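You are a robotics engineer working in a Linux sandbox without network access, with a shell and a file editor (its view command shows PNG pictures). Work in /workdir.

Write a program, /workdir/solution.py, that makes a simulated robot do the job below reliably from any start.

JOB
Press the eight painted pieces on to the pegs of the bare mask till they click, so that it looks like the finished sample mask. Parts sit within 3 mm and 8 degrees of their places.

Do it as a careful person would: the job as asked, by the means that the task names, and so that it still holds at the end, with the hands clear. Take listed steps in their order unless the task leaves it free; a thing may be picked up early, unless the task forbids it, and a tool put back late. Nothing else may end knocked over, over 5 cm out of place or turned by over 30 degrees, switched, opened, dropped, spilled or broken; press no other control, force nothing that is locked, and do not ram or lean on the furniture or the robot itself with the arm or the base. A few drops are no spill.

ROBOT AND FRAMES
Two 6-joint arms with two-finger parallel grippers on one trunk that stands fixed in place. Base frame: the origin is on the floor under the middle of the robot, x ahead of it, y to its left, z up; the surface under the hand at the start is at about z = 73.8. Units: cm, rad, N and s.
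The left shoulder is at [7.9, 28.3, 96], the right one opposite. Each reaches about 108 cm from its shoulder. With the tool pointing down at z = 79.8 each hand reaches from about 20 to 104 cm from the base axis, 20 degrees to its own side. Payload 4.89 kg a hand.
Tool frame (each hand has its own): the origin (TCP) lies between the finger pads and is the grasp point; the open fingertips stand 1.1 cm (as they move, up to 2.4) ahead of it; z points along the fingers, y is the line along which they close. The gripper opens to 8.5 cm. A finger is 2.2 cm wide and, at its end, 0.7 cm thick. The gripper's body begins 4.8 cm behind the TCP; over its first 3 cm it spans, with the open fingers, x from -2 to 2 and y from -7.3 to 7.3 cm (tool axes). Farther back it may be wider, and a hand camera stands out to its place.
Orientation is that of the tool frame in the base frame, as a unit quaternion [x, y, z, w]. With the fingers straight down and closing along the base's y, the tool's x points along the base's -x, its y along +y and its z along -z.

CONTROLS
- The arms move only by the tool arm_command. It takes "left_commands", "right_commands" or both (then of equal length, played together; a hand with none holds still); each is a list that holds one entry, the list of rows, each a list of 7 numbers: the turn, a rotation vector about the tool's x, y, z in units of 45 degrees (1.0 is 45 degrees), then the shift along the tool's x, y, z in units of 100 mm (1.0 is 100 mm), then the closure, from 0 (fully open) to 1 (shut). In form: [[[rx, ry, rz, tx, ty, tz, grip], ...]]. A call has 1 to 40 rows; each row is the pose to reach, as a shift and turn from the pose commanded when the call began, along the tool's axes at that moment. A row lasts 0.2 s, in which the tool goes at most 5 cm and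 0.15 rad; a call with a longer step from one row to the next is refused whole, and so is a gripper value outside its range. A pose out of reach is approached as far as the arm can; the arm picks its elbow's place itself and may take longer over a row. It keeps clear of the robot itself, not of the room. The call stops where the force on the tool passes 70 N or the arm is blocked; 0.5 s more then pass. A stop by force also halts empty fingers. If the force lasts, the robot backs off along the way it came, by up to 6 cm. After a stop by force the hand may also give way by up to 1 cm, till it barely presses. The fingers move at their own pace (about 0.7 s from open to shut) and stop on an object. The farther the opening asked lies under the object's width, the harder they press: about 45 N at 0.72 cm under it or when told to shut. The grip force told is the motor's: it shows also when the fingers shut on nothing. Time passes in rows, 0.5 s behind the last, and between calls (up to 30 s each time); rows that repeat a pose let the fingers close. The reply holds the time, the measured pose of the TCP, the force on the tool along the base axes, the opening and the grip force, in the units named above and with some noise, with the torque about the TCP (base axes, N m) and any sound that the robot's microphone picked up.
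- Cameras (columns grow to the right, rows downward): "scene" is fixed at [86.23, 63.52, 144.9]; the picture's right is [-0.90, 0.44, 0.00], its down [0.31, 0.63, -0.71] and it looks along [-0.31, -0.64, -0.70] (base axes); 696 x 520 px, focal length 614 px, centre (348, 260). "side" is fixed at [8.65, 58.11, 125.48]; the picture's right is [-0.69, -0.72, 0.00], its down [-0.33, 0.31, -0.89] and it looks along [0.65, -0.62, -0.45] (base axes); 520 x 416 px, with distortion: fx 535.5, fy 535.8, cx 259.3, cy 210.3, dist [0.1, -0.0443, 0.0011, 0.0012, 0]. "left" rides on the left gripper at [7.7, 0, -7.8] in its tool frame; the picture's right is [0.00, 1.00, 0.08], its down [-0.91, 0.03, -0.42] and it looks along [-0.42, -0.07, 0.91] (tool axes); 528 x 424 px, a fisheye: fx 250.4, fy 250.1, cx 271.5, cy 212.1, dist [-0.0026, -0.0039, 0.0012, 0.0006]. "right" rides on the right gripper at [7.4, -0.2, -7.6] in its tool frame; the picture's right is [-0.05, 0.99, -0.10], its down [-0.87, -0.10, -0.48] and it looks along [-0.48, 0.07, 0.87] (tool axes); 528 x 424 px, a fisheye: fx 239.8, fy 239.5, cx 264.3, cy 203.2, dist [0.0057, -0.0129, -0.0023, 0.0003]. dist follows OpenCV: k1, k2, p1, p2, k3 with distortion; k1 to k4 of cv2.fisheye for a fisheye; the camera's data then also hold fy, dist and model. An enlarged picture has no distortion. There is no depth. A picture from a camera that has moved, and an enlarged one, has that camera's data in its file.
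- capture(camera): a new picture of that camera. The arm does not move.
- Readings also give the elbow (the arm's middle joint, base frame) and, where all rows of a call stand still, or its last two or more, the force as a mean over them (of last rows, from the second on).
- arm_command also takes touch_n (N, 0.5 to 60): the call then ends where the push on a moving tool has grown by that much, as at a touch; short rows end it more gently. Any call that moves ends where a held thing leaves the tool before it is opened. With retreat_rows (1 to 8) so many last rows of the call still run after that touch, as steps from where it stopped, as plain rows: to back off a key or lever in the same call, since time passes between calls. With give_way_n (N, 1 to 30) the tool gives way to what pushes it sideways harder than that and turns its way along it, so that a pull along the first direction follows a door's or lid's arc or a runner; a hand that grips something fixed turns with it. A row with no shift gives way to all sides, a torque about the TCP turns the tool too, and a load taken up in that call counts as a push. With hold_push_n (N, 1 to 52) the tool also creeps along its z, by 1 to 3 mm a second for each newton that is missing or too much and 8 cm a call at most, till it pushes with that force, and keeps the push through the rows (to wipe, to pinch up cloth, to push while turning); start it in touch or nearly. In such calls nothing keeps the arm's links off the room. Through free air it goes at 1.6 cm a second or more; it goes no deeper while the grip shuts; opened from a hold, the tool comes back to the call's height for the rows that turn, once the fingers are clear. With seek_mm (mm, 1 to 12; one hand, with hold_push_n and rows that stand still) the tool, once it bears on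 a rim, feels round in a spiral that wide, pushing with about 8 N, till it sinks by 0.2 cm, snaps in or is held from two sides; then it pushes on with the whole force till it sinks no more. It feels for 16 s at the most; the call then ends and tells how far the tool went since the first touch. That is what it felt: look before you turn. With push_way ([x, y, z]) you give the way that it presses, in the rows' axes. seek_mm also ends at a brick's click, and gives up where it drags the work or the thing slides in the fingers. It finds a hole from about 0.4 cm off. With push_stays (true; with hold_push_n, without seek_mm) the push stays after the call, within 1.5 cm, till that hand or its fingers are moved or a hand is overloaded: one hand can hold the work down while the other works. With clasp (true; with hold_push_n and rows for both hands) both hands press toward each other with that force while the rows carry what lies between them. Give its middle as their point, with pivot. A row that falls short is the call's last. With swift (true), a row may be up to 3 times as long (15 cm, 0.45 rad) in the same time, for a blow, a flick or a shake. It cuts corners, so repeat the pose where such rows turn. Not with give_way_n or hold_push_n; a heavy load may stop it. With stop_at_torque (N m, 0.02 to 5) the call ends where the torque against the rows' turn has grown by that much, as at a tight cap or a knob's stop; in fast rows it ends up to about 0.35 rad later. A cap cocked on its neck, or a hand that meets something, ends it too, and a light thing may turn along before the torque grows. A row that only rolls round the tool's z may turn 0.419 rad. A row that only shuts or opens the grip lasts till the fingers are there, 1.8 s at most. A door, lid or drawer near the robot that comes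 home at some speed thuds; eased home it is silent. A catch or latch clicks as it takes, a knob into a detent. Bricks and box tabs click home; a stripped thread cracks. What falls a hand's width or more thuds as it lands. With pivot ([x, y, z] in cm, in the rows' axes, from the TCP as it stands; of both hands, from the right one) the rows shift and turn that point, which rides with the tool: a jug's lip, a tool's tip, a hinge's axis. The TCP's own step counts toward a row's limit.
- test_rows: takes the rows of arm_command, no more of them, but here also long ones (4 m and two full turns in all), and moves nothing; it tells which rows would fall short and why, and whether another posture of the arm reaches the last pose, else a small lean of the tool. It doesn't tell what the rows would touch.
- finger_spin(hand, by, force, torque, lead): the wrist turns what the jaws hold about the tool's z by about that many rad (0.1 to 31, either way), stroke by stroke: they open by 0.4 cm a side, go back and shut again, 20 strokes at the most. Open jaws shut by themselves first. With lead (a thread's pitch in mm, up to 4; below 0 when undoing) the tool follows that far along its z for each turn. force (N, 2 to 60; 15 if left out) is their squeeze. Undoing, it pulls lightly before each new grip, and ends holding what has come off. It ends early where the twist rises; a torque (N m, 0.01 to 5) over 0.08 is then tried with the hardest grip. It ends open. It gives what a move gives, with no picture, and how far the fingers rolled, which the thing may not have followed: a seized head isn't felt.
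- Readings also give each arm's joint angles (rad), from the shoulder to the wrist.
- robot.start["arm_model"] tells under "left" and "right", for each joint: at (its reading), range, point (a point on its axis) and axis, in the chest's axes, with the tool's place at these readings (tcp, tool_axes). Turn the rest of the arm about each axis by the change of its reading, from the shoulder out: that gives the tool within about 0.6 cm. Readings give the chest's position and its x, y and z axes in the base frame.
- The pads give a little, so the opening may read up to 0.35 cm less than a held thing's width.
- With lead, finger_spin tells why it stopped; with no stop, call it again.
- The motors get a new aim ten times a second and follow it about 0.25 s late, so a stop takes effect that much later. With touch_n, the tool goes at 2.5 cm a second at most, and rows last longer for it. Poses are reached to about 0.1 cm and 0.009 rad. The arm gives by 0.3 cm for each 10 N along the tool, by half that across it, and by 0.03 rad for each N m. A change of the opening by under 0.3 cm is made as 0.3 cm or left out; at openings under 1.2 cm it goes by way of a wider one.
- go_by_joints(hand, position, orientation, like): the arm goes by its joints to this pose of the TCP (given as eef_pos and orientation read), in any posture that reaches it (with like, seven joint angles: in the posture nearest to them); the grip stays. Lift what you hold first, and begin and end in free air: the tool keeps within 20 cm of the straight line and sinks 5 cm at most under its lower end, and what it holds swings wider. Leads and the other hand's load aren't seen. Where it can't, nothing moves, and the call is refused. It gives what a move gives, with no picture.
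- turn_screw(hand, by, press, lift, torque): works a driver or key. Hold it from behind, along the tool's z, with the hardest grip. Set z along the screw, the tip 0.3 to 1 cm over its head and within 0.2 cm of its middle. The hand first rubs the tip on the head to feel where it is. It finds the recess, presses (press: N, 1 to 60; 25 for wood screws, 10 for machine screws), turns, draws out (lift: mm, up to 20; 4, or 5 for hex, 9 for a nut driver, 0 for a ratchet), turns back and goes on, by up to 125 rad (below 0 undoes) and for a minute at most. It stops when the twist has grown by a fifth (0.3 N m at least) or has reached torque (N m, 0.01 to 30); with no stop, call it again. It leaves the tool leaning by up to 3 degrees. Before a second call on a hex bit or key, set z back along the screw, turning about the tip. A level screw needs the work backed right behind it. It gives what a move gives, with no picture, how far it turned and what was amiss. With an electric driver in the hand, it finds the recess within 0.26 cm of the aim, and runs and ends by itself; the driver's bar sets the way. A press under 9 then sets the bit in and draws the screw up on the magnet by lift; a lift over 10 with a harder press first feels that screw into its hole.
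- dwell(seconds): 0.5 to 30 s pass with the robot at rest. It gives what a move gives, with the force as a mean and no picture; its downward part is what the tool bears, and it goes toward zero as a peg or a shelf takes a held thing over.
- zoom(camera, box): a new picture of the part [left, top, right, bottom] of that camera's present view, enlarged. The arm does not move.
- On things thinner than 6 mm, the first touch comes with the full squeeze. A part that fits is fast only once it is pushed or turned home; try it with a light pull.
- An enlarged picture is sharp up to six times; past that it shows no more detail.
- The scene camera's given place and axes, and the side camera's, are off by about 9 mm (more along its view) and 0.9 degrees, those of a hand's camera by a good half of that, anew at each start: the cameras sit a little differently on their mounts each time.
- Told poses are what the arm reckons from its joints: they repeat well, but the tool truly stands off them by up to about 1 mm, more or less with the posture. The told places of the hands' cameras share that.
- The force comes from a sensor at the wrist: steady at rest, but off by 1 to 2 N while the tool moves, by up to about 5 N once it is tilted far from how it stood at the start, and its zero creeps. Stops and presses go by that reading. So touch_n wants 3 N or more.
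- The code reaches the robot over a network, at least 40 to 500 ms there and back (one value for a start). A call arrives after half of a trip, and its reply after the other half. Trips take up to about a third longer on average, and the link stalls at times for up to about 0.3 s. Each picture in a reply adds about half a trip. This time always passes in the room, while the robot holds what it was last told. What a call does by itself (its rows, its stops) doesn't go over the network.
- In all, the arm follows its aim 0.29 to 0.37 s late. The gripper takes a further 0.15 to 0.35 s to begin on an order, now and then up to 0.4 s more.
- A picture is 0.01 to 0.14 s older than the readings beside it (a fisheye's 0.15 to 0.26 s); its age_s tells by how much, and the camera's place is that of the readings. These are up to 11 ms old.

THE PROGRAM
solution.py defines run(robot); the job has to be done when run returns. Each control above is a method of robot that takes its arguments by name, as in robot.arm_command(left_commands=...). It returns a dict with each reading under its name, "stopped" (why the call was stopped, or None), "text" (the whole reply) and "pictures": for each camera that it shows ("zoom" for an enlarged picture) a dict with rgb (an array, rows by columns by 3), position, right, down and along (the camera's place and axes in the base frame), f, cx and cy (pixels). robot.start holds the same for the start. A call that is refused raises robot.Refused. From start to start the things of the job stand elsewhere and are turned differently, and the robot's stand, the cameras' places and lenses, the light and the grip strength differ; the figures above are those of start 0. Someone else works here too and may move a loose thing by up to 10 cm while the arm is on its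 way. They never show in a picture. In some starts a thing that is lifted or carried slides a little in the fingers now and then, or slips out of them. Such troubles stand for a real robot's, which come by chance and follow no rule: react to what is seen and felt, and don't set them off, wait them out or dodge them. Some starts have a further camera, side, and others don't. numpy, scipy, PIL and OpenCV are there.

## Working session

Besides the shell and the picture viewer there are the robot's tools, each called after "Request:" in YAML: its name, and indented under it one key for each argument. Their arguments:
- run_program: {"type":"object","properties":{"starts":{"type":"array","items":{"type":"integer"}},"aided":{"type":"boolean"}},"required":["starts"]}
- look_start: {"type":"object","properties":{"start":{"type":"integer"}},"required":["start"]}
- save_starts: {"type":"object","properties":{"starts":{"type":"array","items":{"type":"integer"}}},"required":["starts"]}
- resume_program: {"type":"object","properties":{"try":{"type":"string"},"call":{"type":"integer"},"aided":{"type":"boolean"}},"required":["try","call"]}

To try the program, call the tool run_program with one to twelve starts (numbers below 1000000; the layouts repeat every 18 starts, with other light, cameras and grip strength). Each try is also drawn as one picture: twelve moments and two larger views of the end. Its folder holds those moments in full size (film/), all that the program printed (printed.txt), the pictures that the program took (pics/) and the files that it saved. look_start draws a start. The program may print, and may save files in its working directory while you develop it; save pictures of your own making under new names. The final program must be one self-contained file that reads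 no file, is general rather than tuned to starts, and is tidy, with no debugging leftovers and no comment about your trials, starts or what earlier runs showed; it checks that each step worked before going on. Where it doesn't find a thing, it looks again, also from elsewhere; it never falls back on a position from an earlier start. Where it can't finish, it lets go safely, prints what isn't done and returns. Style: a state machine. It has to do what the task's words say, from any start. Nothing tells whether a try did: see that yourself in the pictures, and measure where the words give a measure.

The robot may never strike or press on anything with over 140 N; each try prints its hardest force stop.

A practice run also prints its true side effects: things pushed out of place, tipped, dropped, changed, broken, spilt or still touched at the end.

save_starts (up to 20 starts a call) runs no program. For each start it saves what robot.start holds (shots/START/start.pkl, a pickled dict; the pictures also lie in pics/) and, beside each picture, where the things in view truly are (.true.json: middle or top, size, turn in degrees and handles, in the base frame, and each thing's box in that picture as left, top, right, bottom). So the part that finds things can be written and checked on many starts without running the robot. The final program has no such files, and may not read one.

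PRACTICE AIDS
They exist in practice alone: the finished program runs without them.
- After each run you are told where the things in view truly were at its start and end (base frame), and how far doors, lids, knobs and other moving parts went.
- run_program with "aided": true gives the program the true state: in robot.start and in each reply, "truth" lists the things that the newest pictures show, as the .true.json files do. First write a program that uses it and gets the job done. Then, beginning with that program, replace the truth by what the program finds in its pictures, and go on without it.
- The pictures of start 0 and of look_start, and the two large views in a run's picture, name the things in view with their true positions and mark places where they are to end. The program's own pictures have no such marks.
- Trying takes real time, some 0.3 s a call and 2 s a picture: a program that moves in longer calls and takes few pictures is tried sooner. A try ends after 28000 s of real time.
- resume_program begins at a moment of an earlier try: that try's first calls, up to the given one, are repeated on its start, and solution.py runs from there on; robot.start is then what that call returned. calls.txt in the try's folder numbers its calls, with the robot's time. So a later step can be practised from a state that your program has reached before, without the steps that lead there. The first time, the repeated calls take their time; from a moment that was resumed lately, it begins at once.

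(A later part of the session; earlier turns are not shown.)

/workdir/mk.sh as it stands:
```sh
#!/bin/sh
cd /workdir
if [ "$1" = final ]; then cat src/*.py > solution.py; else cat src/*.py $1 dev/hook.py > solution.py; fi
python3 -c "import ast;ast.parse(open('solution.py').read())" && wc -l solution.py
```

```bash
cd /workdir && cat src/40_arm.py src/50_table.py src/55_relief.py
```

```text
# -------------------------------------------------------------------- arms

FULL_GAP = 8.5
SIDEWAYS_GIVE, UPWARD_GIVE = 0.025, 0.055  # of the arm, in cm for each newton
POINT_DOWN = rigid(turn=(0, np.pi, 0))


class Arm:
    """One arm: its readings, its reach, its moves and its camera."""

    def __init__(self, robot, name):
        self.robot, self.name, self.reply = robot, name, robot.start
        self.side = 1 if name == "left" else -1
        self.opening, self.heard = FULL_GAP, []
        self.camera_fix = np.eye(4)
        self.picture = robot.start["pictures"].get(name) or robot.capture(
            camera=name)["pictures"][name]
        self.mount = inverse(self.pose) @ View(self.picture, self).told
        model = robot.start["arm_model"][name]
        point, axis = np.array(model["point"]), np.array(model["axis"])
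        self.base = point[0] + robot.start["chest position"]
        self.upper_arm = norm(np.cross(point[3] - point[1], axis[1]))
        self.forearm = norm(np.cross(point[4] - point[3], axis[1]))
        self.sideways = abs((point[5] - point[0]) @ axis[1])
        self.wrist = abs((point[6] - point[5]) @ axis[5])
        self.hand = abs((model["tcp"] - point[5]) @ axis[6])
        self.roll_limit = model["range"][6][1]

    def reading(self, what):
        return np.array(self.reply[f"{self.name}_{what}"], float)

    @property
    def pose(self):
        return rigid(self.reading("eef_pos"),
                     Rotation.from_quat(self.reading("orientation")).as_rotvec())

    @property
    def gap(self):
        return float(self.reading("finger_gap"))

    @property
    def holds(self):
        return self.opening == 0 and self.gap > 0.8

    @property
    def force(self):
        return self.reading("contact_force")

    @property
    def camera(self):
        """The camera's place in the tool frame."""
        return (self.mount @ self.camera_fix)[:3, 3]

    def _wrist(self, places, pointing):
        """The wrist's centre, the axis of the elbow and that of the wrist's middle joint."""
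        centre = places - self.hand * pointing
        out = centre - self.base
        heading = np.arctan2(out[..., 1], out[..., 0]) + self.side * np.arcsin(
            np.minimum(1, self.sideways / norm(out[..., :2])))
        hinge = at_height(polar(1.0, heading + np.pi / 2))
        return centre, hinge, unit(np.cross(pointing, hinge))

    def joints(self, poses):
        """For tool poses: points along the wrist and forearm, the unused reach and the roll."""
        pointing, across = poses[..., :3, 2], poses[..., :3, 0]
        third, hinge, link = self._wrist(poses[..., :3, 3], pointing)
        second = third - self.wrist * link
        first = second + self.side * self.sideways * hinge
        spare = self.upper_arm + self.forearm - norm(first - self.base)
        roll = np.arctan2((np.cross(across, link) * pointing).sum(-1), -(link * across).sum(-1))
        bend = np.sqrt(np.maximum(spare * (self.forearm - spare / 4), 0))
        elbow = (first + self.base) / 2 + bend[..., None] * UP
        links = [third, second, first, 0.75 * first + 0.25 * elbow, (first + elbow) / 2]
        return np.stack(links, -2), spare, roll

    def reaches(self, poses, spare_length=0.7, spare_roll=0.1):
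        _, spare, roll = self.joints(poses)
        hinge = self._wrist(poses[..., :3, 3], poses[..., :3, 2])[1]
        wrist_bent = np.abs((hinge * poses[..., :3, 2]).sum(-1)) < 0.75
        return ((spare > spare_length) & (spare < 58) & wrist_bent
                & (np.abs(roll) < self.roll_limit - spare_roll))

    def within_reach(self, pose):
        """The pose, drawn towards the shoulder as far as is needed."""
        inward = at_height(unit((self.base - pose[:3, 3])[:2]))
        for _ in range(3):
            pose = rigid(inward * max(0.0, 0.7 - self.joints(pose)[1])) @ pose
        return pose

    def between(self, start, goal, step=4.0, swing=0.12):
        """Poses on the straight way to the goal, rolling the way that the wrist allows."""
        ends = np.array([start, goal])
        rolls = self.joints(ends)[2]
        angle = max(norm(turn_of(inverse(start) @ goal)), abs(rolls[1] - rolls[0]))
        count = int(max(norm(goal[:3, 3] - start[:3, 3]) / step, angle / swing)) + 1
        while True:
            share = np.linspace(0, 1, count + 1)
            mix = np.c_[1 - share, share]
            places, pointing, roll = mix @ ends[:, :3, 3], unit(mix @ ends[:, :3, 2]), mix @ rolls
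            link = self._wrist(places, pointing)[2]
            across = np.cross(link, pointing) * np.sin(roll)[:, None] - link * np.cos(roll)[:, None]
            poses = np.tile(np.eye(4), (count + 1, 1, 1))
            poses[:, :3] = np.stack([across, np.cross(pointing, across), pointing, places], -1)
            steps = Rotation.from_matrix((inverse(poses[:-1]) @ poses[1:])[:, :3, :3])
            if steps.magnitude().max() < 1.15 * swing or count > 400:
                return poses[1:]
            count += 1 + count // 8

    def follow(self, poses, settle=0, **options):
        """Go through the poses. Gives why the move was stopped, or None."""
        poses, closure = list(poses) + [poses[-1]] * settle, 1 - self.opening / FULL_GAP
        start = self.pose
        while poses:
            rows = []
            for pose in poses[:40]:
                move = inverse(start) @ pose
                if rows and norm(turn_of(move)) > 2.8:
                    break
                rows.append(np.r_[turn_of(move) / (np.pi / 4), move[:3, 3] / 10, closure].tolist())
            self.reply = self.robot.arm_command(**{f"{self.name}_commands": [rows]}, **options)
            self.heard += re.findall(r"[a-z]+", str(self.reply.get("heard", "")))
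            if self.reply["stopped"]:
                return self.reply["stopped"]
            start, poses = poses[len(rows) - 1], poses[len(rows):]
        return None

    def move(self, goal, step=4.0, settle=0, **options):
        return self.follow(self.between(self.pose, goal, step), settle, **options)

    def push_down(self, force, shift=(0, 0, 0), **options):
        return self.follow([rigid(shift) @ self.pose], settle=7, hold_push_n=force,
                           push_way=(-self.pose[2, :3]).tolist(), **options)

    def ease(self, shift=(0, 0, 0)):
        """Take a push off again."""
        self.move(rigid(UPWARD_GIVE * max(self.force[2], 0) * UP + shift) @ self.pose, 0.5)

    def set_gap(self, gap):
        self.opening = float(np.clip(gap, 0, FULL_GAP))
        self.follow([self.pose])

    def rest(self, seconds=0.5):
        self.reply = self.robot.dwell(seconds=seconds)

    def capture(self):
        return View(self.robot.capture(camera=self.name)["pictures"][self.name], self)

    def zoom(self, points):
        """An enlarged picture that just holds the points."""
        lens = View(self.picture, self)
        lens.told = self.pose @ self.mount
        local = apply(inverse(lens.pose), points)
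        slopes = np.clip(local[:, :2] / np.maximum(local[:, 2:], 1), -1.1, 1.1)
        corners = at_height(grid(*np.array([slopes.min(0), slopes.max(0)]).T), 1.0)
        pixels = lens.project(apply(lens.pose, corners))
        low = np.array([pixels[0, :, 0].max(), pixels[:, 0, 1].max()])
        high = np.array([pixels[1, :, 0].min(), pixels[:, 1, 1].min()])
        half = np.clip((high - low) / 2 + 2, lens.size[0] / 12, lens.size / 2)
        middle = np.clip((low + high) / 2, half, lens.size - half)
        box = np.rint(np.r_[middle - half, middle + half]).astype(int).tolist()
        return View(self.robot.zoom(camera=self.name, box=box)["pictures"]["zoom"], self)

    def zoom_on(self, pose, radius):
        return self.zoom(apply(pose, at_height(circle(12, radius))))

    def looking_at(self, point, distance, roll=0.0, lean=(0.0, 0.0), aside=0.0):
        """A tool pose whose camera sees the point from that far. The tool leans (sideways,
        outward) against the way from the shoulder; `aside` puts the point off the middle."""
        out = point - self.base
        pose = (flat(0, 0, yaw=np.arctan2(out[1], out[0])) @ rigid(turn=(lean[0], -lean[1], 0))
                @ flat(0, 0, yaw=roll) @ POINT_DOWN)
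        sight = distance * unit(np.array([-0.1, aside, 1.0]))
        return rigid(point) @ pose @ rigid(-self.camera - sight)


# --------------------------------------------------------------- the table

CELL = 0.25
CORNER = np.array([30.0, -70.0])
GROUND = CORNER + CELL * grid(np.arange(380), np.arange(600))
MIDDLE = np.array([70.0, 5.0])  # of the part of the table that the arms can work on
TINTS = np.array([(1, -1, 0), (-0.5, -0.5, 1), (1 / 3, 1 / 3, 1 / 3)]).T  # red, blue, light
TABLE_SPREAD = np.array([0.05, 0.08, 0.35])  # how far grain and shadows change these


def cells(points):
    return np.clip(np.rint((points[..., :2] - CORNER) / CELL).astype(np.int32),
                   0, np.array(GROUND.shape[:2], np.int32) - 1)


def distance_to(region):
    """Each cell's distance from a region of cells (below zero: inside)."""
    outside, inside = (cv2.distanceTransform(part.astype(np.uint8), cv2.DIST_L2, 5)
                       for part in (~region, region))
    return np.clip(outside - inside + region - 0.5, -400, 400) * CELL


def opened(region, radius):
    """The region without its parts that are narrower than a disc of this radius."""
    return distance_to(distance_to(region) < -radius) < radius


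def patches(region):
    labels, count = ndimage.label(region)
    return [GROUND[labels == k] for k in range(1, count + 1)]


def footprint(shape, pose, scale):
    region = np.zeros(GROUND.shape[:2], np.uint8)
    for depth in np.linspace(0, shape.thickness, 8):
        corners = cells(apply(pose, at_height(shape.outline, -depth) * scale))
        cv2.fillPoly(region, [corners[:, ::-1].copy()], 1)
    return region > 0


def cover(points, radius):
    """Centres of discs that together cover the points."""
    centres = []
    while len(points):
        first = points[norm(points - points.mean(0)).argmax()]
        centres.append(points[norm(points - first) < 1.6 * radius].mean(0))
        points = points[(norm(points - centres[-1]) > radius) & (norm(points - first) > radius / 2)]
    return centres


def tints(view, table):
    """The cells that a view shows, and how their colour differs from the table's."""
    points, out = at_height(GROUND, table), (GROUND - view.origin[:2]) / 60
    seen = view.shows(points, 0.4) & (norm(out) < 1)
    colour = np.log(sample(view.smoothed(0.8), view.project(points)) + 8) @ TINTS
    tint = colour - np.median(colour[seen & (norm(GROUND - MIDDLE) < 35)], axis=0)
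    trend = np.dstack([at_height(out, 1.0), norm(out) ** 2])
    for _ in range(2):
        bare = seen & (norm(tint / TABLE_SPREAD) < 1)
        tint = colour - trend @ np.linalg.lstsq(trend[bare][::9], colour[bare][::9], rcond=None)[0]
    return seen, tint


class Chart:
    """What stands on the table and how high it may be, carved out from overview pictures."""

    def __init__(self, views, table):
        seen, tint = map(np.array, zip(*[tints(view, table) for view in views]))
        teal = seen & (tint[..., 0] < -0.25) & (tint[..., 1] > 0.2)
        self.teal = teal.sum(0) > 0.5 * seen.sum(0)
        bare = [opened(part, 0.5) for part in seen & (norm(tint / TABLE_SPREAD) < 1.6)]
        self._sights = np.stack([bare, seen], -1).astype(np.float32)
        self._cameras = [view.origin - table * UP for view in views]
        free, shown = self._votes(1.0)
        behind_edge = np.maximum.accumulate(opened(free > 0.5 * shown, 2.0), axis=0)
        self.things = behind_edge & (free < 0.4 * shown)
        self.heights = np.zeros(GROUND.shape[:2])
        standing = behind_edge & seen.any(0)
        for level in range(1, 32, 2):
            free, shown = self._votes(level)
            standing &= free < np.where(shown > 3.5, 1.5, 0.5)
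            self.heights[distance_to(standing) < 0.5] = level + 2
        self.wide = opened(self.things, 4.0)
        self._flatten_boards()
        self._lean_back_easels()

    def _votes(self, level):
        """For each cell of a raised plane: in how many views the bare table shows through it,
        and in how many it is seen."""
        total = 0
        for sight, camera in zip(self._sights, self._cameras):
            shrink = 1 - level / camera[2]
            row, column = (camera[:2] - CORNER) / CELL * (1 - shrink)
            total += cv2.warpAffine(sight, np.array([(shrink, 0, column), (0, shrink, row)]),
                                    sight.shape[1::-1])
        return total.transpose(2, 0, 1)

    def _flatten_boards(self):
        """Carving leaves a hump over boards and mats; wide things that are mostly low are flat."""
        flat_things = opened(self.teal, 3.5)
        labels, count = ndimage.label(opened(~opened(~self.things, 1.5), 5.0))
        for label in range(1, count + 1):
            if np.percentile(self.heights[labels == label], 30) < 10:
                flat_things |= labels == label
        self.heights[(distance_to(flat_things) < 1.5) & (self.heights > 3)] = 3

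    def _lean_back_easels(self):
        """The cameras can't carve behind the foot of an easel, so let wide things slope."""
        rows = np.arange(len(GROUND))[:, None]
        depth = (rows - np.maximum.accumulate(rows * ~self.things, axis=0)) * CELL
        slope = np.where(distance_to(self.wide) < 2.5, 3 + 2 * np.floor(depth), np.inf)
        self.heights = np.minimum(self.heights, slope)

    def mask_spots(self):
        """Middles of the large teal patches, those of the mask's size first."""
        area = cv2.contourArea(MASK.outline.astype(np.float32)) / CELL ** 2
        found = sorted(patches(opened(self.teal, 3.5)), key=lambda p: abs(np.log(len(p) / area)))
        return [patch.mean(0) for patch in found[:3]]

    def _small_things(self):
        return patches(opened(self.things & (distance_to(self.wide) > 0.7), 0.3))

    def lone_spots(self):
        """Middles of the things that are about as large as a piece."""
        return [patch.mean(0) for patch in self._small_things() if 4 < len(patch) * CELL ** 2 < 36]

    def cluster_spots(self):
        """Spots that cover what may be several small things side by side."""
        return [spot for patch in self._small_things() if len(patch) * CELL ** 2 > 4
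                for spot in cover(patch, 4.0)]

    def erase(self, region, margin):
        """Forget a thing whose true shape is known."""
        near = distance_to(region) < margin
        self.heights[near], self.things[near] = 0, False


class Room:
    """Tells how far points are, sideways, from anything that reaches up to them."""
    LEVELS = np.r_[np.arange(0, 4.4, 0.2), np.arange(5, 35, 2)]

    def __init__(self, heights, table):
        self.table = table
        tops = np.unique(heights)
        kinds, self.layer_of = np.unique(np.searchsorted(tops, self.LEVELS, "right") - 1,
                                         return_inverse=True)
        self.layers = np.array([distance_to(heights > top) for top in tops[kinds]], np.float32)

    def clearance(self, points):
        level = np.maximum(np.searchsorted(self.LEVELS, points[..., 2] - self.table) - 1, 0)
        cell = cells(points)
        return self.layers[self.layer_of[level], cell[..., 0], cell[..., 1]]


# ------------------------------------------------- pieces that have fallen

def texture(view):
    """The fine pattern of a picture, brought to the same strength everywhere."""
    detail = np.log((view.smoothed(0.6) + 15) / (view.smoothed(1.7) + 15))
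    return detail / np.sqrt(local_product(detail, detail) + 1e-4)[..., None]


def local_product(first, second):
    return cv2.GaussianBlur(cv2.transform(first * second, np.ones((1, 3))), (0, 0), 2.0)


def relief(views, middle, radius, step=0.07):
    """The surface that the first view shows round a point of the table, as a grid of points.
    Each lies at the height at which the other views agree best with the first."""
    ground = middle + at_height(grid(*[span(radius, step)] * 2))
    rays = (views[0].origin - ground) / (views[0].origin - middle)[2]
    rows, columns = np.array([(0, 0, 1, 1), (0, 1, 0, 1)]) * (len(ground) - 1)
    levels, textures = np.arange(-0.6, 7, 0.12), [texture(view) for view in views]

    def laid_out(index, level):
        pixels = views[index].project(ground[rows, columns] + level * rays[rows, columns])
        warp = cv2.getPerspectiveTransform(np.float32(pixels), np.float32(np.c_[columns, rows]))
        return cv2.warpPerspective(textures[index], warp, ground.shape[:2])

    first = laid_out(0, 0)
    power, agreement = local_product(first, first), []
    for level in levels:
        others = [laid_out(index, level) for index in range(1, len(views))]
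        agreement.append(np.mean([local_product(first, other)
                                  / np.sqrt(power * local_product(other, other) + 1e-6)
                                  for other in others], axis=0))
    heights, clear = levels[np.argmax(agreement, axis=0)], np.max(agreement, axis=0) > 0.55
    nearest = ndimage.distance_transform_edt(~clear, return_indices=True)[1]
    solid = ndimage.binary_closing(clear & (heights > 0.3), iterations=6)
    heights = ndimage.median_filter(heights[tuple(nearest)] * ndimage.binary_fill_holes(solid), 7)
    return (ground + heights[..., None] * rays)[::2, ::2]


def lumps(surface, room):
    """The points of each small thing on a surface that the room does not account for."""
    extra = (surface[..., 2] > room.table + 0.55) & (room.clearance(surface - 0.55 * UP) > 0.25)
    labels, count = ndimage.label(ndimage.binary_opening(extra, iterations=3))
    cores = [surface[ndimage.binary_erosion(labels == k)][::3] for k in range(1, count + 1)]
    return [core for core in cores if 25 < len(core) < 700]


def fit_lump(lump, camera, shape, scale, table):
    """The pose in which a piece best explains a lump; its two faces aren't told apart."""
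    skin, normals = shape.skin * scale, shape.skin_normals
    tree, middle, fits = cKDTree(lump), lump.mean(0), []
    along = np.linalg.svd(lump - middle, full_matrices=False)[2][0]
    for yaw, roll in grid((0, np.pi), np.arange(-1, 3) * np.pi / 4).reshape(-1, 2):
        pose = (flat(*middle - 0.5 * UP, np.arctan2(along[1], along[0]) + yaw) @ rigid(turn=(roll, 0, 0))
                @ rigid(-skin.mean(0)))
        for _ in range(25):
            shown = skin[normals @ unit(apply(inverse(pose), camera)) > 0.35]
            model = np.vstack([shown[cKDTree(apply(pose, shown)).query(lump)[1]], shown])
            seen = np.vstack([lump, lump[tree.query(apply(pose, shown))[1]]])
            misfit = norm((apply(pose, model) - seen) / (1, 1, 0.7)) ** 2
            weight = 1 / (1 + misfit)
            here, there = weight @ model / weight.sum(), weight @ seen / weight.sum()
            turn = Rotation.align_vectors(seen - there, model - here, weight)[0]
            pose = rigid(there, turn.as_rotvec()) @ rigid(-here)
        both_ways = np.split(np.minimum(misfit, 1.5), [len(lump)])
        aslant = abs(np.sin(2 * tilt_of(pose)))  # pieces rather rest flat or on edge
        fits.append(Fit(pose, np.exp(-4 * sum(map(np.mean, both_ways)) - 0.15 * aslant)))
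    best = max(fits, key=lambda found: found.quality)
    x, y, height = apply(best.pose, (0, 0, -shape.thickness * scale / 2)) - table * UP
    if height < shape.thickness * scale / 2 + 0.3:
        upright = best.pose if best.pose[2, 2] > 0 else best.pose @ shape.flip(scale)
        best.pose = flat(x, y, table + shape.thickness * scale, yaw_of(upright))
    return best
```

```bash
cd /workdir && cat dev/hook.py dev/exp4.py tools/rep.py tools/ld.py tools/ed.py
```

```text
import pickle as _pk, time as _tm, traceback as _tb
_LOG = []; _F = open('dbg.txt', 'w'); np.set_printoptions(precision=3, suppress=True, linewidth=200); _X = {}
def dbg(*a):
    _F.write(' '.join(str(round(float(x), 3)) if isinstance(x, (float, np.floating)) else str(x) for x in a) + '\n'); _F.flush()
def pstr(T): return f"{T[:3,3].round(2)} {np.degrees(turn_of(T)).round(1)}"
class _Rob:
    def __init__(s, r): s._r = r; s.start = r.start; s.Refused = r.Refused; s.n = 0; s.last = r.start; s._note('start', r.start); s.truth = {}
    def _note(s, tag, r):
        for c, p in r.get('pictures', {}).items():
            p = dict(p); p['rgb'] = cv2.imencode('.png', p['rgb'])[1]
            J = _X.get('job'); w = J and J.world
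            st = J and dict(mask=w.mask, scale=w.scale, table=w.table, fix={a.name: a.camera_fix for a in J.arms}, filled=[x.filled for x in w.seats], grip=J.grip and J.grip.pose.copy(), seat=J.seat and w.seats.index(J.seat), piece=J.plan and (J.plan.piece.shape.name, J.plan.piece.pose))
            _LOG.append(dict(tag=tag, state=_X.get('state'), st=st, n=s.n, cam=c, pic=p, read={k: v for k, v in s.last.items() if k not in ('pictures', 'text', 'truth', 'arm_model')}, truth=r.get('truth')))
    def __getattr__(s, k):
        def call(**kw):
            r = getattr(s._r, k)(**kw); s.n += 1
            if k in ('capture', 'zoom'):
                s._note((k, kw['camera']), r); dbg(f'   #{s.n} {k} {kw["camera"]} {kw.get("box","")} pic{len(_LOG)-1}'); s.truth = r.get('truth', s.truth)
            elif 'time_s' in r:
                s.last = r; h = s.h = 'left' if 'left_commands' in kw else 'right' if 'right_commands' in kw else getattr(s, 'h', 'left')
                dbg(f'   #{s.n} {k[:5]} {h} t={r["time_s"]}', r[h + '_eef_pos'], 'F', r[h + '_contact_force'], 'gap', r[h + '_finger_gap'], r[h + '_gripper_force'], {a: np.round(b,1).tolist() for a, b in kw.items() if 'commands' not in a} or '', 'HEARD ' + str(r['heard']) if r.get('heard') else '', ('TOUCH' if 'as much as was asked' in r['stopped'] else 'STOP ' + r['stopped']) if r['stopped'] else '')
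            return r
        return call
def _wrap(owner, name, after):
    get = owner.get if isinstance(owner, dict) else lambda n: getattr(owner, n)
    f = get(name)
    def g(*a, **k):
        r = f(*a, **k); after(r, *a, **k); return r
    owner.__setitem__(name, g) if isinstance(owner, dict) else setattr(owner, name, g)
def _state(name):
    f = getattr(Job, name)
    def g(s):
        _X['job'] = s; _X['state'] = name; dbg('==', name.upper(), s.plan.piece.shape.name if s.plan else '', 'cpu %.0f' % _tm.process_time()); return f(s)
    setattr(Job, name, g)
for _s in State:
    if _s is not State.END: _state(_s.name.lower())
_G = globals()
def _a(r, view, shape, scale, guess, *a, **k):
    if _X['state'] != 'find_pieces': dbg('  refine', shape.name, 'q', r.quality, 'd', pstr(inverse(guess) @ r.pose))
_wrap(_G, 'refine_piece', _a)
_wrap(_G, 'find_piece', lambda r, view, shape, *a, **k: r.quality > .45 and dbg('  find', shape.name, 'q', r.quality, pstr(r.pose)))
_wrap(_G, 'find_mask', lambda r, *a, **k: dbg('  findmask q', r.quality, pstr(r.pose)))
def _a(r, view, edges, scale, guess, *a, **k):
    if _tb.extract_stack(limit=3)[0].name == 'track_mask': dbg('  track q', r.quality, len(r.edges.points) if r.edges else 0, 'd', pstr(inverse(guess) @ r.pose))
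_wrap(_G, 'fit', _a)
_wrap(_G, 'calibrate', lambda r, *a: dbg('  CAL', pstr(r[0]), 'scale', r[1], 'table', r[0][2, 3] - 1.7 * r[1], 'misfit', r[3], [pstr(x) for x in r[2].values()]))
def _a(r, world, arms, piece):
    T = piece.pose @ r.grip.pose; j = r.arm.joints(T)
    dbg('  plan', piece.shape.name, piece.pose[:2, 3].round(1), 'cost', r.cost, r.arm.name, 'w', r.grip.width, 'lean', np.arccos(-T[2, 2].clip(-1, 1)), 'spare', j[1], 'roll', j[2], 'direct' if r.direct else 'DETOUR', 'FALLEN tilt %.0f right %.2f' % (np.degrees(tilt_of(piece.pose)), righting(r.grip).min()) if piece.fallen else '')
_wrap(_G, 'plan_piece', _a)
_wrap(_G, 'fit_lump', lambda r, l, c, shape, *a: dbg('  lump', len(l), l.mean(0).round(1), shape.name, r.quality, 'tilt %.0f' % np.degrees(tilt_of(r.pose))))
_wrap(_G, 'plan_release', lambda r, w, arms, h, shape, grip: dbg('  release', r[:3, 3].round(1), 'lean', np.arccos(-r[2, 2].clip(-1, 1)), 'tilt', tilt_of(r @ inverse(grip.pose)), 'drop', apply(r @ inverse(grip.pose), shape.corners * w.scale)[:, 2].min() - w.table, 'crowd', crowding(h, w.room(), r[None], grip.opening)))
_run = run
def run(robot):
    try: _run(_Rob(robot))
    except Exception: dbg(_tb.format_exc()); print(_tb.format_exc()[-600:])
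    dbg('cpu', _tm.process_time())
    _pk.dump(dict(log=_LOG), open('log.pkl', 'wb'))


_ca = Job.carry; _rng = np.random.default_rng(); _dropped = set()
def _carry(s):
    r = _ca(s)
    if r is State.ALIGN and s.plan.piece.shape not in _dropped and _rng.random() < 0.6:
        d = polar(_rng.uniform(0.5, 5), _rng.uniform(0, 6.28)); dbg('  DROP', d)
        s.arm.move(s.arm.within_reach(flat(*d) @ s.arm.pose), 1.0)
        s.arm.set_gap(s.arm.gap + 1.5); _dropped.add(s.plan.piece.shape)
        return State.RECOVER
    _dropped.add(s.plan.piece.shape)
    return r
Job.carry = _carry
import sys,glob,re,collections
def short(d,lo=0,hi=999,w=420,calls=False):
    L=[]
    for l in open(d+'/dbg.txt'):
        l=re.sub(r'\s+',' ',l).strip().replace('[ ','[').replace(' ]',']')
        if l.startswith('=='): L.append(re.sub(r' cpu \d+','',l[3:]))
        elif not l.startswith('#') or calls or 'STOP' in l: L[-1]+=' | '+l
        elif 'HEARD' in l: L[-1]+=' | '+l.split()[0]+' '+l[l.index('HEARD'):]
    for k,l in enumerate(L):
        if lo<=k<=hi: print(k,l[:w])
def summ(d):
    t=open(d+'/dbg.txt').read()
    ab=dict(SURVEY='S',FIND_MASK='m',CALIBRATE='K',FIND_PIECES='f',FIND_FALLEN='',CHOOSE=' ',APPROACH='a',GRASP='g',CARRY='c',ALIGN='l',FOLLOW_MASK='M',SET_ON='s',INSPECT='i',PRESS='p',PUT_DOWN='D',RECOVER='R',FINAL_CHECK='F',FINISH='.')
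    seq=''.join(ab.get(a,'<'+a+'>') if a!='APPROACH' else b[:2].upper()+':' for a,b in re.findall(r'^== (\w+) (\w*)',t,re.M))
    cal=re.findall(r'scale (\S+) table (\S+) misfit (\S+)',t)
    snaps=[(re.search(r"hold_push_n': (\d+)",l) or [0,'-'])[1]+('' if 'HEARD snap ' in l else l[l.index('HEARD')+5:].strip()[:12]) for l in t.split('\n') if 'HEARD' in l]
    print(d[5:],seq.replace('gclsipi','+'),cal,'snap',' '.join(snaps),re.findall(r'^cpu (\d+)',t,re.M),'TRACEBACK' if 'Traceback' in t else '')
if __name__=='__main__':
    if sys.argv[1]=='s':
        for d in sorted(glob.glob('runs/*'),key=lambda d:int(d[5:].split('_')[0])):
            if int(d[5:].split('_')[0])>=int(sys.argv[2]): summ(d)
    else: short('runs/%03d_start%s'%(int(sys.argv[2].split('_')[0]),sys.argv[2].split('_')[1]),*map(int,sys.argv[3:]),calls=sys.argv[1]=='c')
import pickle,cv2,numpy as np,sys,glob
sys.path.insert(0,'/workdir/tools'); sys.path.insert(0,'/workdir/dev')
from mont import mont as _m
def load(d):
    D=pickle.load(open(f'/workdir/runs/{d}/log.pkl','rb'))
    for e in D['log']: e['pic']['rgb']=cv2.imdecode(e['pic']['rgb'],1)
    return D
def pics(D,tag,hand=None):
    return [e for e in D['log'] if e['tag'][0]==tag and (hand is None or e['tag'][1]==hand)]
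def show(ims,cols,out='/workdir/tmp/a.png',labels=None,scale=1):
    _m([np.ascontiguousarray(np.clip(i,0,255).astype(np.uint8)[...,::-1] if i.ndim==3 else np.clip(i,0,255).astype(np.uint8)) for i in ims],cols,out,labels,scale)
import types
def core():
    m=types.ModuleType('core'); sys.modules['core']=m
    src=''.join(open(f).read() for f in sorted(glob.glob('/workdir/src/*.py')))
    open('/workdir/tmp/core.py','w').write(src)
    exec(compile(src,'/workdir/tmp/core.py','exec'),m.__dict__); return m
class FA:
    def __init__(s,n): s.name=n; s.camera_fix=np.eye(4)
def mkview(S,e,arm):
    r=e['read']; h=arm.name
    arm.pose=S.rigid(r[h+'_eef_pos'],S.Rotation.from_quat(r[h+'_orientation']).as_rotvec()); arm.gap=r[h+'_finger_gap']
    return S.View(e['pic'],arm)
np.set_printoptions(precision=3,suppress=True,linewidth=200)
def restore(S,e):
    st=e['st']; w=S.World(); w.mask,w.scale,w.table,w.calibrated=st['mask'],st['scale'],st['table'],True
    for s,f in zip(w.seats,st['filled']): s.filled=f
    a=FA(e['tag'][1]); a.camera_fix=st['fix'][a.name]; v=mkview(S,e,a)
    J=S.Job.__new__(S.Job); J.world=w; J.arm=a; J.grip=None if st['grip'] is None else S.Grip(st['grip'],a.gap)
    J.seat=None if st['seat'] is None else w.seats[st['seat']]
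    if st['piece']: J.plan=S.Plan(0,a,S.Piece(getattr(S,st['piece'][0].upper()),st['piece'][1],1),None,True)
    return J,v
def world_of(S,d,upto=None):
    D=load(d); s=int(d.split('start')[1]); L=D['log']
    e=[x for x in L if x['state']=='approach'][0]; J,_=restore(S,e); w=J.world
    class Rb: start=pickle.load(open(f'/workdir/shots/{s%18}/start.pkl','rb'))
    arms=[S.Arm(Rb,h) for h in('left','right')]; fa={h:FA(h) for h in('left','right')}
    for h in fa: fa[h].camera_fix=e['st']['fix'][h]
    V=[mkview(S,x,fa[x['tag'][1]]) for x in L if x['state']=='survey'][:8]
    w.chart=S.Chart(V,w.table); w.chart.erase(S.footprint(S.MASK,w.mask,w.scale),2.)
    for x in L:
        if x['state']=='approach':
            n,p=x['st']['piece']; sh=getattr(S,n.upper())
            if sh in w.missing_shapes() and all(S.apart(p,q.pose)>2 for q in w.pieces) and w.chart.things[tuple(S.cells(p[:3,3]))]: w.pieces.append(S.Piece(sh,p,1))
    for p in w.pieces: w.chart.erase(S.footprint(p.shape,p.pose,w.scale),1.8)
    return w,arms,D
def explain(S,arm,room,T,gap):
    P=T[None]; return np.array([S.box_clearance(room,P,b,1.)[0] for b in S.finger_boxes(gap)+S.BODY_BOXES]).round(1),room.clearance(arm.joints(P)[0]-5*S.UP)[0].round(1),round(S.effort(arm,room,P,gap)[0],2)
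def draw(S,w,plans=()):
    H=w.chart.heights.copy()
    for p in w.pieces: H[S.footprint(p.shape,p.pose,w.scale)]=1.2
    H[S.footprint(S.MASK,w.mask,w.scale)]=1.7
    im=cv2.applyColorMap(np.clip(H*7+15,0,255).astype(np.uint8),cv2.COLORMAP_JET)[...,::-1].copy()*(H>0)[...,None].astype(np.uint8)
    for arm,T,gap in plans:
        for b in S.finger_boxes(gap)+S.BODY_BOXES:
            c=np.array(np.meshgrid(*zip(*b))).reshape(3,-1).T; cv2.polylines(im,[cv2.convexHull(S.cells(S.apply(T,c))[:,::-1].copy())],True,(255,255,255),1)
        cv2.polylines(im,[S.cells(arm.joints(T)[0])[:,::-1].copy()],False,(255,0,255),2)
    return im
def sub(f,*pairs):
    f='/workdir/src/'+f if '/' not in f else f
    s=open(f).read()
    for a,b in pairs:
        assert s.count(a)==1,(f,a,s.count(a)); s=s.replace(a,b)
    open(f,'w').write(s)
def between(f,a,b,new):
    f='/workdir/src/'+f if '/' not in f else f
    s=open(f).read(); i=s.index(a); j=s.index(b,i) if b else len(s); open(f,'w').write(s[:i]+new+s[j:])
```

```bash
cd /workdir && ./mk.sh final && python3 tools/rep.py s 20
```

```text
1714 solution.py
020_start17 SmKf EY:gcRSmf EY:gD EY:+ EY:+ MO:gcRSmf MO:gD MO:+ NO:gcRSmf NO:gD NO:gD NO:gD NO:+ EA:gcRSmf EA:gD EA:Smf EA:+ EA:+ BR:gD BR:+ CR:gcRSmSmSmSmSmSm. [('0.935', '73.547', '0.078')] snap 39 39 39 22 22 22 - ['81'] 
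020_start12 SmKf EY:gcRSmf EY:gD EY:gD EY:gD EY:gD EY:+ EY:+ BR:gcRSmf BR:gD BR:+ CR:gcRSmf CR:+ MO:gcRSmf MO:gD MO:+ NO:gcRSmf NO:gD NO:+ EA:gcRSmf EA:gD EA:gD EA:gclMclslsipi Smf EA:gD EA:+ F. [('0.998', '73.443', '0.094')] snap 31 31 12 12 22 12 -pop, thud -thud 8 22 ['82'] 
020_start20 SmKf EY:+ EY:+ BR:+ CR:gcRSmf CR:gD CR:+ MO:gRSmf MO:gcRSmf MO:gD MO:+ NO:gcRSmf NO:gD NO:gD NO:+ EA:+ EA:+ F. [('1.072', '73.666', '0.13')] snap 12 22 22 12 12 12 12 22 ['58'] 
020_start25 SmKf EY:gcRSmf EY:gD EY:gcRSmf EY:+ EY:+ BR:gcRSmf BR:gD BR:+ CR:gcRSmf CR:gD CR:+ MO:gcRSmf MO:gD MO:gD NO:gclMD NO:gclMD MO:gD MO:gD MO:gD MO:gD MO:gD MO:gD MO:gD . [('0.994', '74.795', '0.11')] snap 22 22 12 12 -pop -snap, thud,  ['90'] 
```

Request:
run_program:
  starts: [21,22,23,24]

```text
start 21: the program ran to its end; ended at 541 s after 294 calls; force stops 0; side effects: none; picture: runs/021_start21/film.png
truly, at the start (base frame, cm): bare mask middle [72.9, 17.4, 75.7], turned -86.0 degrees; mask nose middle [91.7, 17.1, 75.2], turned -173.0 degrees; mask eye middle [68.0, -9.6, 74.8], turned 40.0 degrees; mask eye middle [76.9, 42.4, 74.8], turned 133.0 degrees; mask brow middle [86.1, 47.2, 74.8], turned 117.0 degrees; mask mouth middle [83.4, -4.9, 74.8], turned 115.0 degrees; mask ear middle [65.6, 44.0, 74.8], turned -41.0 degrees; mask ear middle [78.1, 3.7, 74.8], turned 72.0 degrees; mask crest middle [102.7, 0.6, 74.8], turned -111.0 degrees; green tag middle [79.2, -29.6, 76.0], turned 58.0 degrees; red tag middle [86.3, -18.3, 76.0], turned 58.0 degrees; glue bottle middle [101.8, 54.3, 83.0], turned -151.0 degrees
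truly, at the end (base frame, cm): bare mask middle [72.5, 17.3, 75.7], turned -85.0 degrees; mask nose middle [71.3, 17.2, 76.9], turned -84.0 degrees; mask eye middle [75.0, 13.4, 76.6], turned 45.0 degrees; mask eye middle [74.2, 21.6, 76.6], turned 153.0 degrees; mask brow middle [78.5, 17.9, 76.6], turned -85.0 degrees; mask mouth middle [64.7, 16.5, 76.6], turned 95.0 degrees; mask ear middle [73.9, 8.2, 76.6], turned -85.0 degrees; mask ear middle [72.2, 26.5, 76.6], turned 96.0 degrees; mask crest middle [82.8, 18.3, 76.6], turned -85.0 degrees
All eight pieces are pressed home.

start 22: the program ran to its end; ended at 493 s after 263 calls; force stops 0; side effects: none; picture: runs/021_start22/film.png
truly, at the start (base frame, cm): bare mask middle [61.1, 11.3, 74.8], turned 107.0 degrees; mask nose middle [81.0, 16.8, 74.3], turned 123.0 degrees; mask eye middle [80.7, 8.9, 74.0], turned -98.0 degrees; mask eye middle [93.0, 6.9, 74.0], turned 128.0 degrees; mask brow middle [60.3, 47.4, 74.0], turned 58.0 degrees; mask mouth middle [76.2, 38.6, 74.0], turned 12.0 degrees; mask ear middle [82.9, 26.9, 74.0], turned -4.0 degrees; mask ear middle [51.5, 31.1, 74.0], turned 83.0 degrees; mask crest middle [76.1, -7.2, 74.0], turned 35.0 degrees; green paint bottle middle [57.5, 61.7, 78.3], turned -128.0 degrees; brown paint bottle middle [68.3, -22.5, 78.3], turned 175.0 degrees; glue bottle middle [91.2, 56.4, 82.1], turned 109.0 degrees; washi tape middle [47.2, 81.2, 74.4], turned -104.0 degrees; green tag middle [81.3, -20.1, 75.2], turned -21.0 degrees; orange tag middle [78.4, -27.9, 75.2], turned -21.0 degrees; ink cube middle [35.7, 79.8, 74.3], turned -137.0 degrees
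truly, at the end (base frame, cm): bare mask middle [60.2, 11.1, 74.8], turned 105.0 degrees; mask nose middle [61.4, 11.4, 76.1], turned 105.0 degrees; mask eye middle [59.2, 6.7, 75.8], turned -112.0 degrees; mask eye middle [57.2, 14.5, 75.8], turned 113.0 degrees; mask brow middle [54.5, 9.6, 75.8], turned 105.0 degrees; mask mouth middle [67.7, 13.1, 75.8], turned -75.0 degrees; mask ear middle [57.4, 19.7, 75.8], turned -76.0 degrees; mask ear middle [62.0, 2.2, 75.8], turned 105.0 degrees; mask crest middle [50.4, 8.5, 75.8], turned 105.0 degrees; green paint bottle middle [57.5, 61.7, 78.3], turned -128.0 degrees
All eight pieces are pressed home.

start 23: the program ran to its end; ended at 630 s after 302 calls; force stops 0; side effects: none; picture: runs/021_start23/film.png
truly, at the start (base frame, cm): bare mask middle [76.8, -1.1, 74.9], turned -85.0 degrees; mask nose middle [69.6, -23.3, 74.4], turned -144.0 degrees; mask eye middle [85.7, -23.5, 74.1], turned -60.0 degrees; mask eye middle [57.8, 24.2, 74.1], turned 78.0 degrees; mask brow middle [98.6, 22.5, 74.1], turned -25.0 degrees; mask mouth middle [92.2, 14.1, 74.1], turned 178.0 degrees; mask ear middle [76.0, 31.0, 74.1], turned -140.0 degrees; mask ear middle [80.9, -30.5, 74.1], turned 178.0 degrees; mask crest middle [58.5, -29.7, 74.1], turned 4.0 degrees; green tag middle [67.1, -38.6, 75.5], turned -18.0 degrees; brown paint bottle middle [71.7, 21.1, 78.5], turned -5.0 degrees; orange tag middle [64.4, -46.9, 75.5], turned -18.0 degrees; drying board middle [72.4, -44.9, 74.5], turned -108.0 degrees; red tag middle [80.4, -42.9, 75.5], turned -18.0 degrees; blue tag middle [77.6, -51.2, 75.5], turned 162.0 degrees
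truly, at the end (base frame, cm): 
All eight pieces are pressed home.

start 24: the program ran to its end; ended at 491 s after 264 calls; force stops 0; side effects: none; picture: runs/021_start24/film.png
truly, at the start (base frame, cm): bare mask middle [78.9, 5.4, 75.0], turned -83.0 degrees; mask nose middle [93.2, 26.9, 74.5], turned 85.0 degrees; mask eye middle [76.8, -29.2, 74.2], turned 57.0 degrees; mask eye middle [81.2, -13.1, 74.2], turned 91.0 degrees; mask brow middle [73.0, 39.7, 74.2], turned -59.0 degrees; mask mouth middle [53.7, -13.9, 74.2], turned 125.0 degrees; mask ear middle [80.3, 25.3, 74.2], turned -152.0 degrees; mask ear middle [69.1, 28.3, 74.2], turned 145.0 degrees; mask crest middle [54.6, 5.7, 74.2], turned -170.0 degrees; brown paint bottle middle [61.9, -22.8, 78.6], turned -178.0 degrees; ink cube middle [54.3, 65.1, 74.6], turned -152.0 degrees; green tag middle [72.0, -40.2, 75.4], turned 22.0 degrees; washi tape middle [59.8, 71.8, 74.7], turned -50.0 degrees; red tag middle [84.1, -35.3, 75.4], turned 22.0 degrees
truly, at the end (base frame, cm): bare mask middle [79.0, 5.3, 75.0], turned -83.0 degrees; mask nose middle [77.9, 5.2, 76.1], turned -83.0 degrees; mask eye middle [81.3, 2.0, 75.8], turned 94.0 degrees; mask eye middle [80.4, 9.1, 75.8], turned 113.0 degrees; mask brow middle [84.3, 6.0, 75.8], turned -83.0 degrees; mask mouth middle [72.1, 4.4, 75.8], turned -83.0 degrees; mask ear middle [80.5, -2.7, 75.8], turned -83.0 degrees; mask ear middle [78.5, 13.4, 75.8], turned 97.0 degrees; mask crest middle [88.1, 6.5, 75.8], turned -83.0 degrees; ink cube middle [54.3, 65.1, 74.6], turned -152.0 degrees; thumb nut middle [64.9, -52.5, 74.3], turned -131.0 degrees; brown paint bottle middle [61.9, -22.8, 78.6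], turned -178.0 degrees
All eight pieces are pressed home.
```

View /workdir/runs/021_start23/film.png

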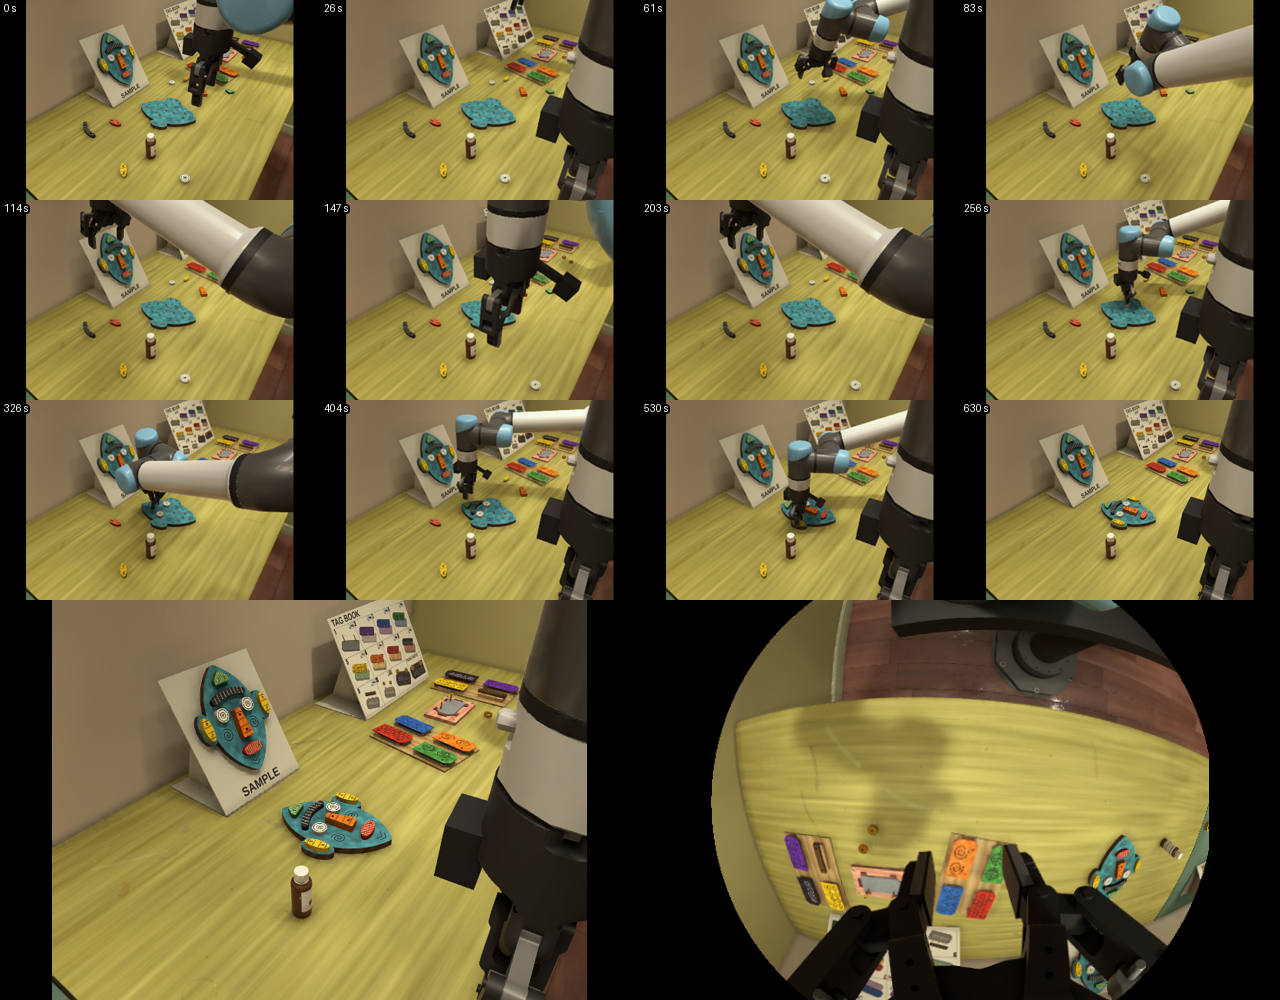

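```bash
cd /workdir && ls runs/021_start23 runs/021_start23/film && python3 tools/rep.py n 20_12 0 999 30 | awk '{printf "%s ", $1":"$2} END{print ""}' | tail -c 1200
```

```text
runs/021_start23:
calls.txt
film
film.png
pics
printed.txt
solution.py

runs/021_start23/film:
00_0s.png
01_26s.png
02_61s.png
03_83s.png
04_114s.png
05_147s.png
06_203s.png
07_256s.png
08_326s.png
09_404s.png
10_530s.png
11_630s.png
SE 94:APPROACH 95:GRASP 96:CARRY 97:RECOVER 98:SURVEY 99:FIND_MASK 100:FIND_PIECES 101:FIND_FALLEN 102:CHOOSE 103:APPROACH 104:GRASP 105:PUT_DOWN 106:FIND_FALLEN 107:CHOOSE 108:APPROACH 109:GRASP 110:CARRY 111:ALIGN 112:SET_ON 113:INSPECT 114:PRESS 115:INSPECT 116:CHOOSE 117:APPROACH 118:GRASP 119:CARRY 120:RECOVER 121:SURVEY 122:FIND_MASK 123:FIND_PIECES 124:FIND_FALLEN 125:CHOOSE 126:APPROACH 127:GRASP 128:PUT_DOWN 129:FIND_FALLEN 130:CHOOSE 131:APPROACH 132:GRASP 133:CARRY 134:ALIGN 135:SET_ON 136:INSPECT 137:PRESS 138:INSPECT 139:CHOOSE 140:APPROACH 141:GRASP 142:CARRY 143:RECOVER 144:SURVEY 145:FIND_MASK 146:FIND_PIECES 147:FIND_FALLEN 148:CHOOSE 149:APPROACH 150:GRASP 151:PUT_DOWN 152:FIND_FALLEN 153:CHOOSE 154:APPROACH 155:GRASP 156:PUT_DOWN 157:FIND_FALLEN 158:CHOOSE 159:APPROACH 160:GRASP 161:CARRY 162:ALIGN 163:FOLLOW_MASK 164:CARRY 165:ALIGN 166:SET_ON 167:ALIGN 168:SET_ON 169:INSPECT 170:PRESS 171:INSPECT 172:CHOOSE 173:SURVEY 174:FIND_MASK 175:FIND_PIECES 176:FIND_FALLEN 177:CHOOSE 178:APPROACH 179:GRASP 180:PUT_DOWN 181:FIND_FALLEN 182:CHOOSE 183:APPROACH 184:GRASP 185:CARRY 186:ALIGN 187:SET_ON 188:INSPECT 189:PRESS 190:INSPECT 191:CHOOSE 192:FINAL_CHECK 193:FINISH 
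```

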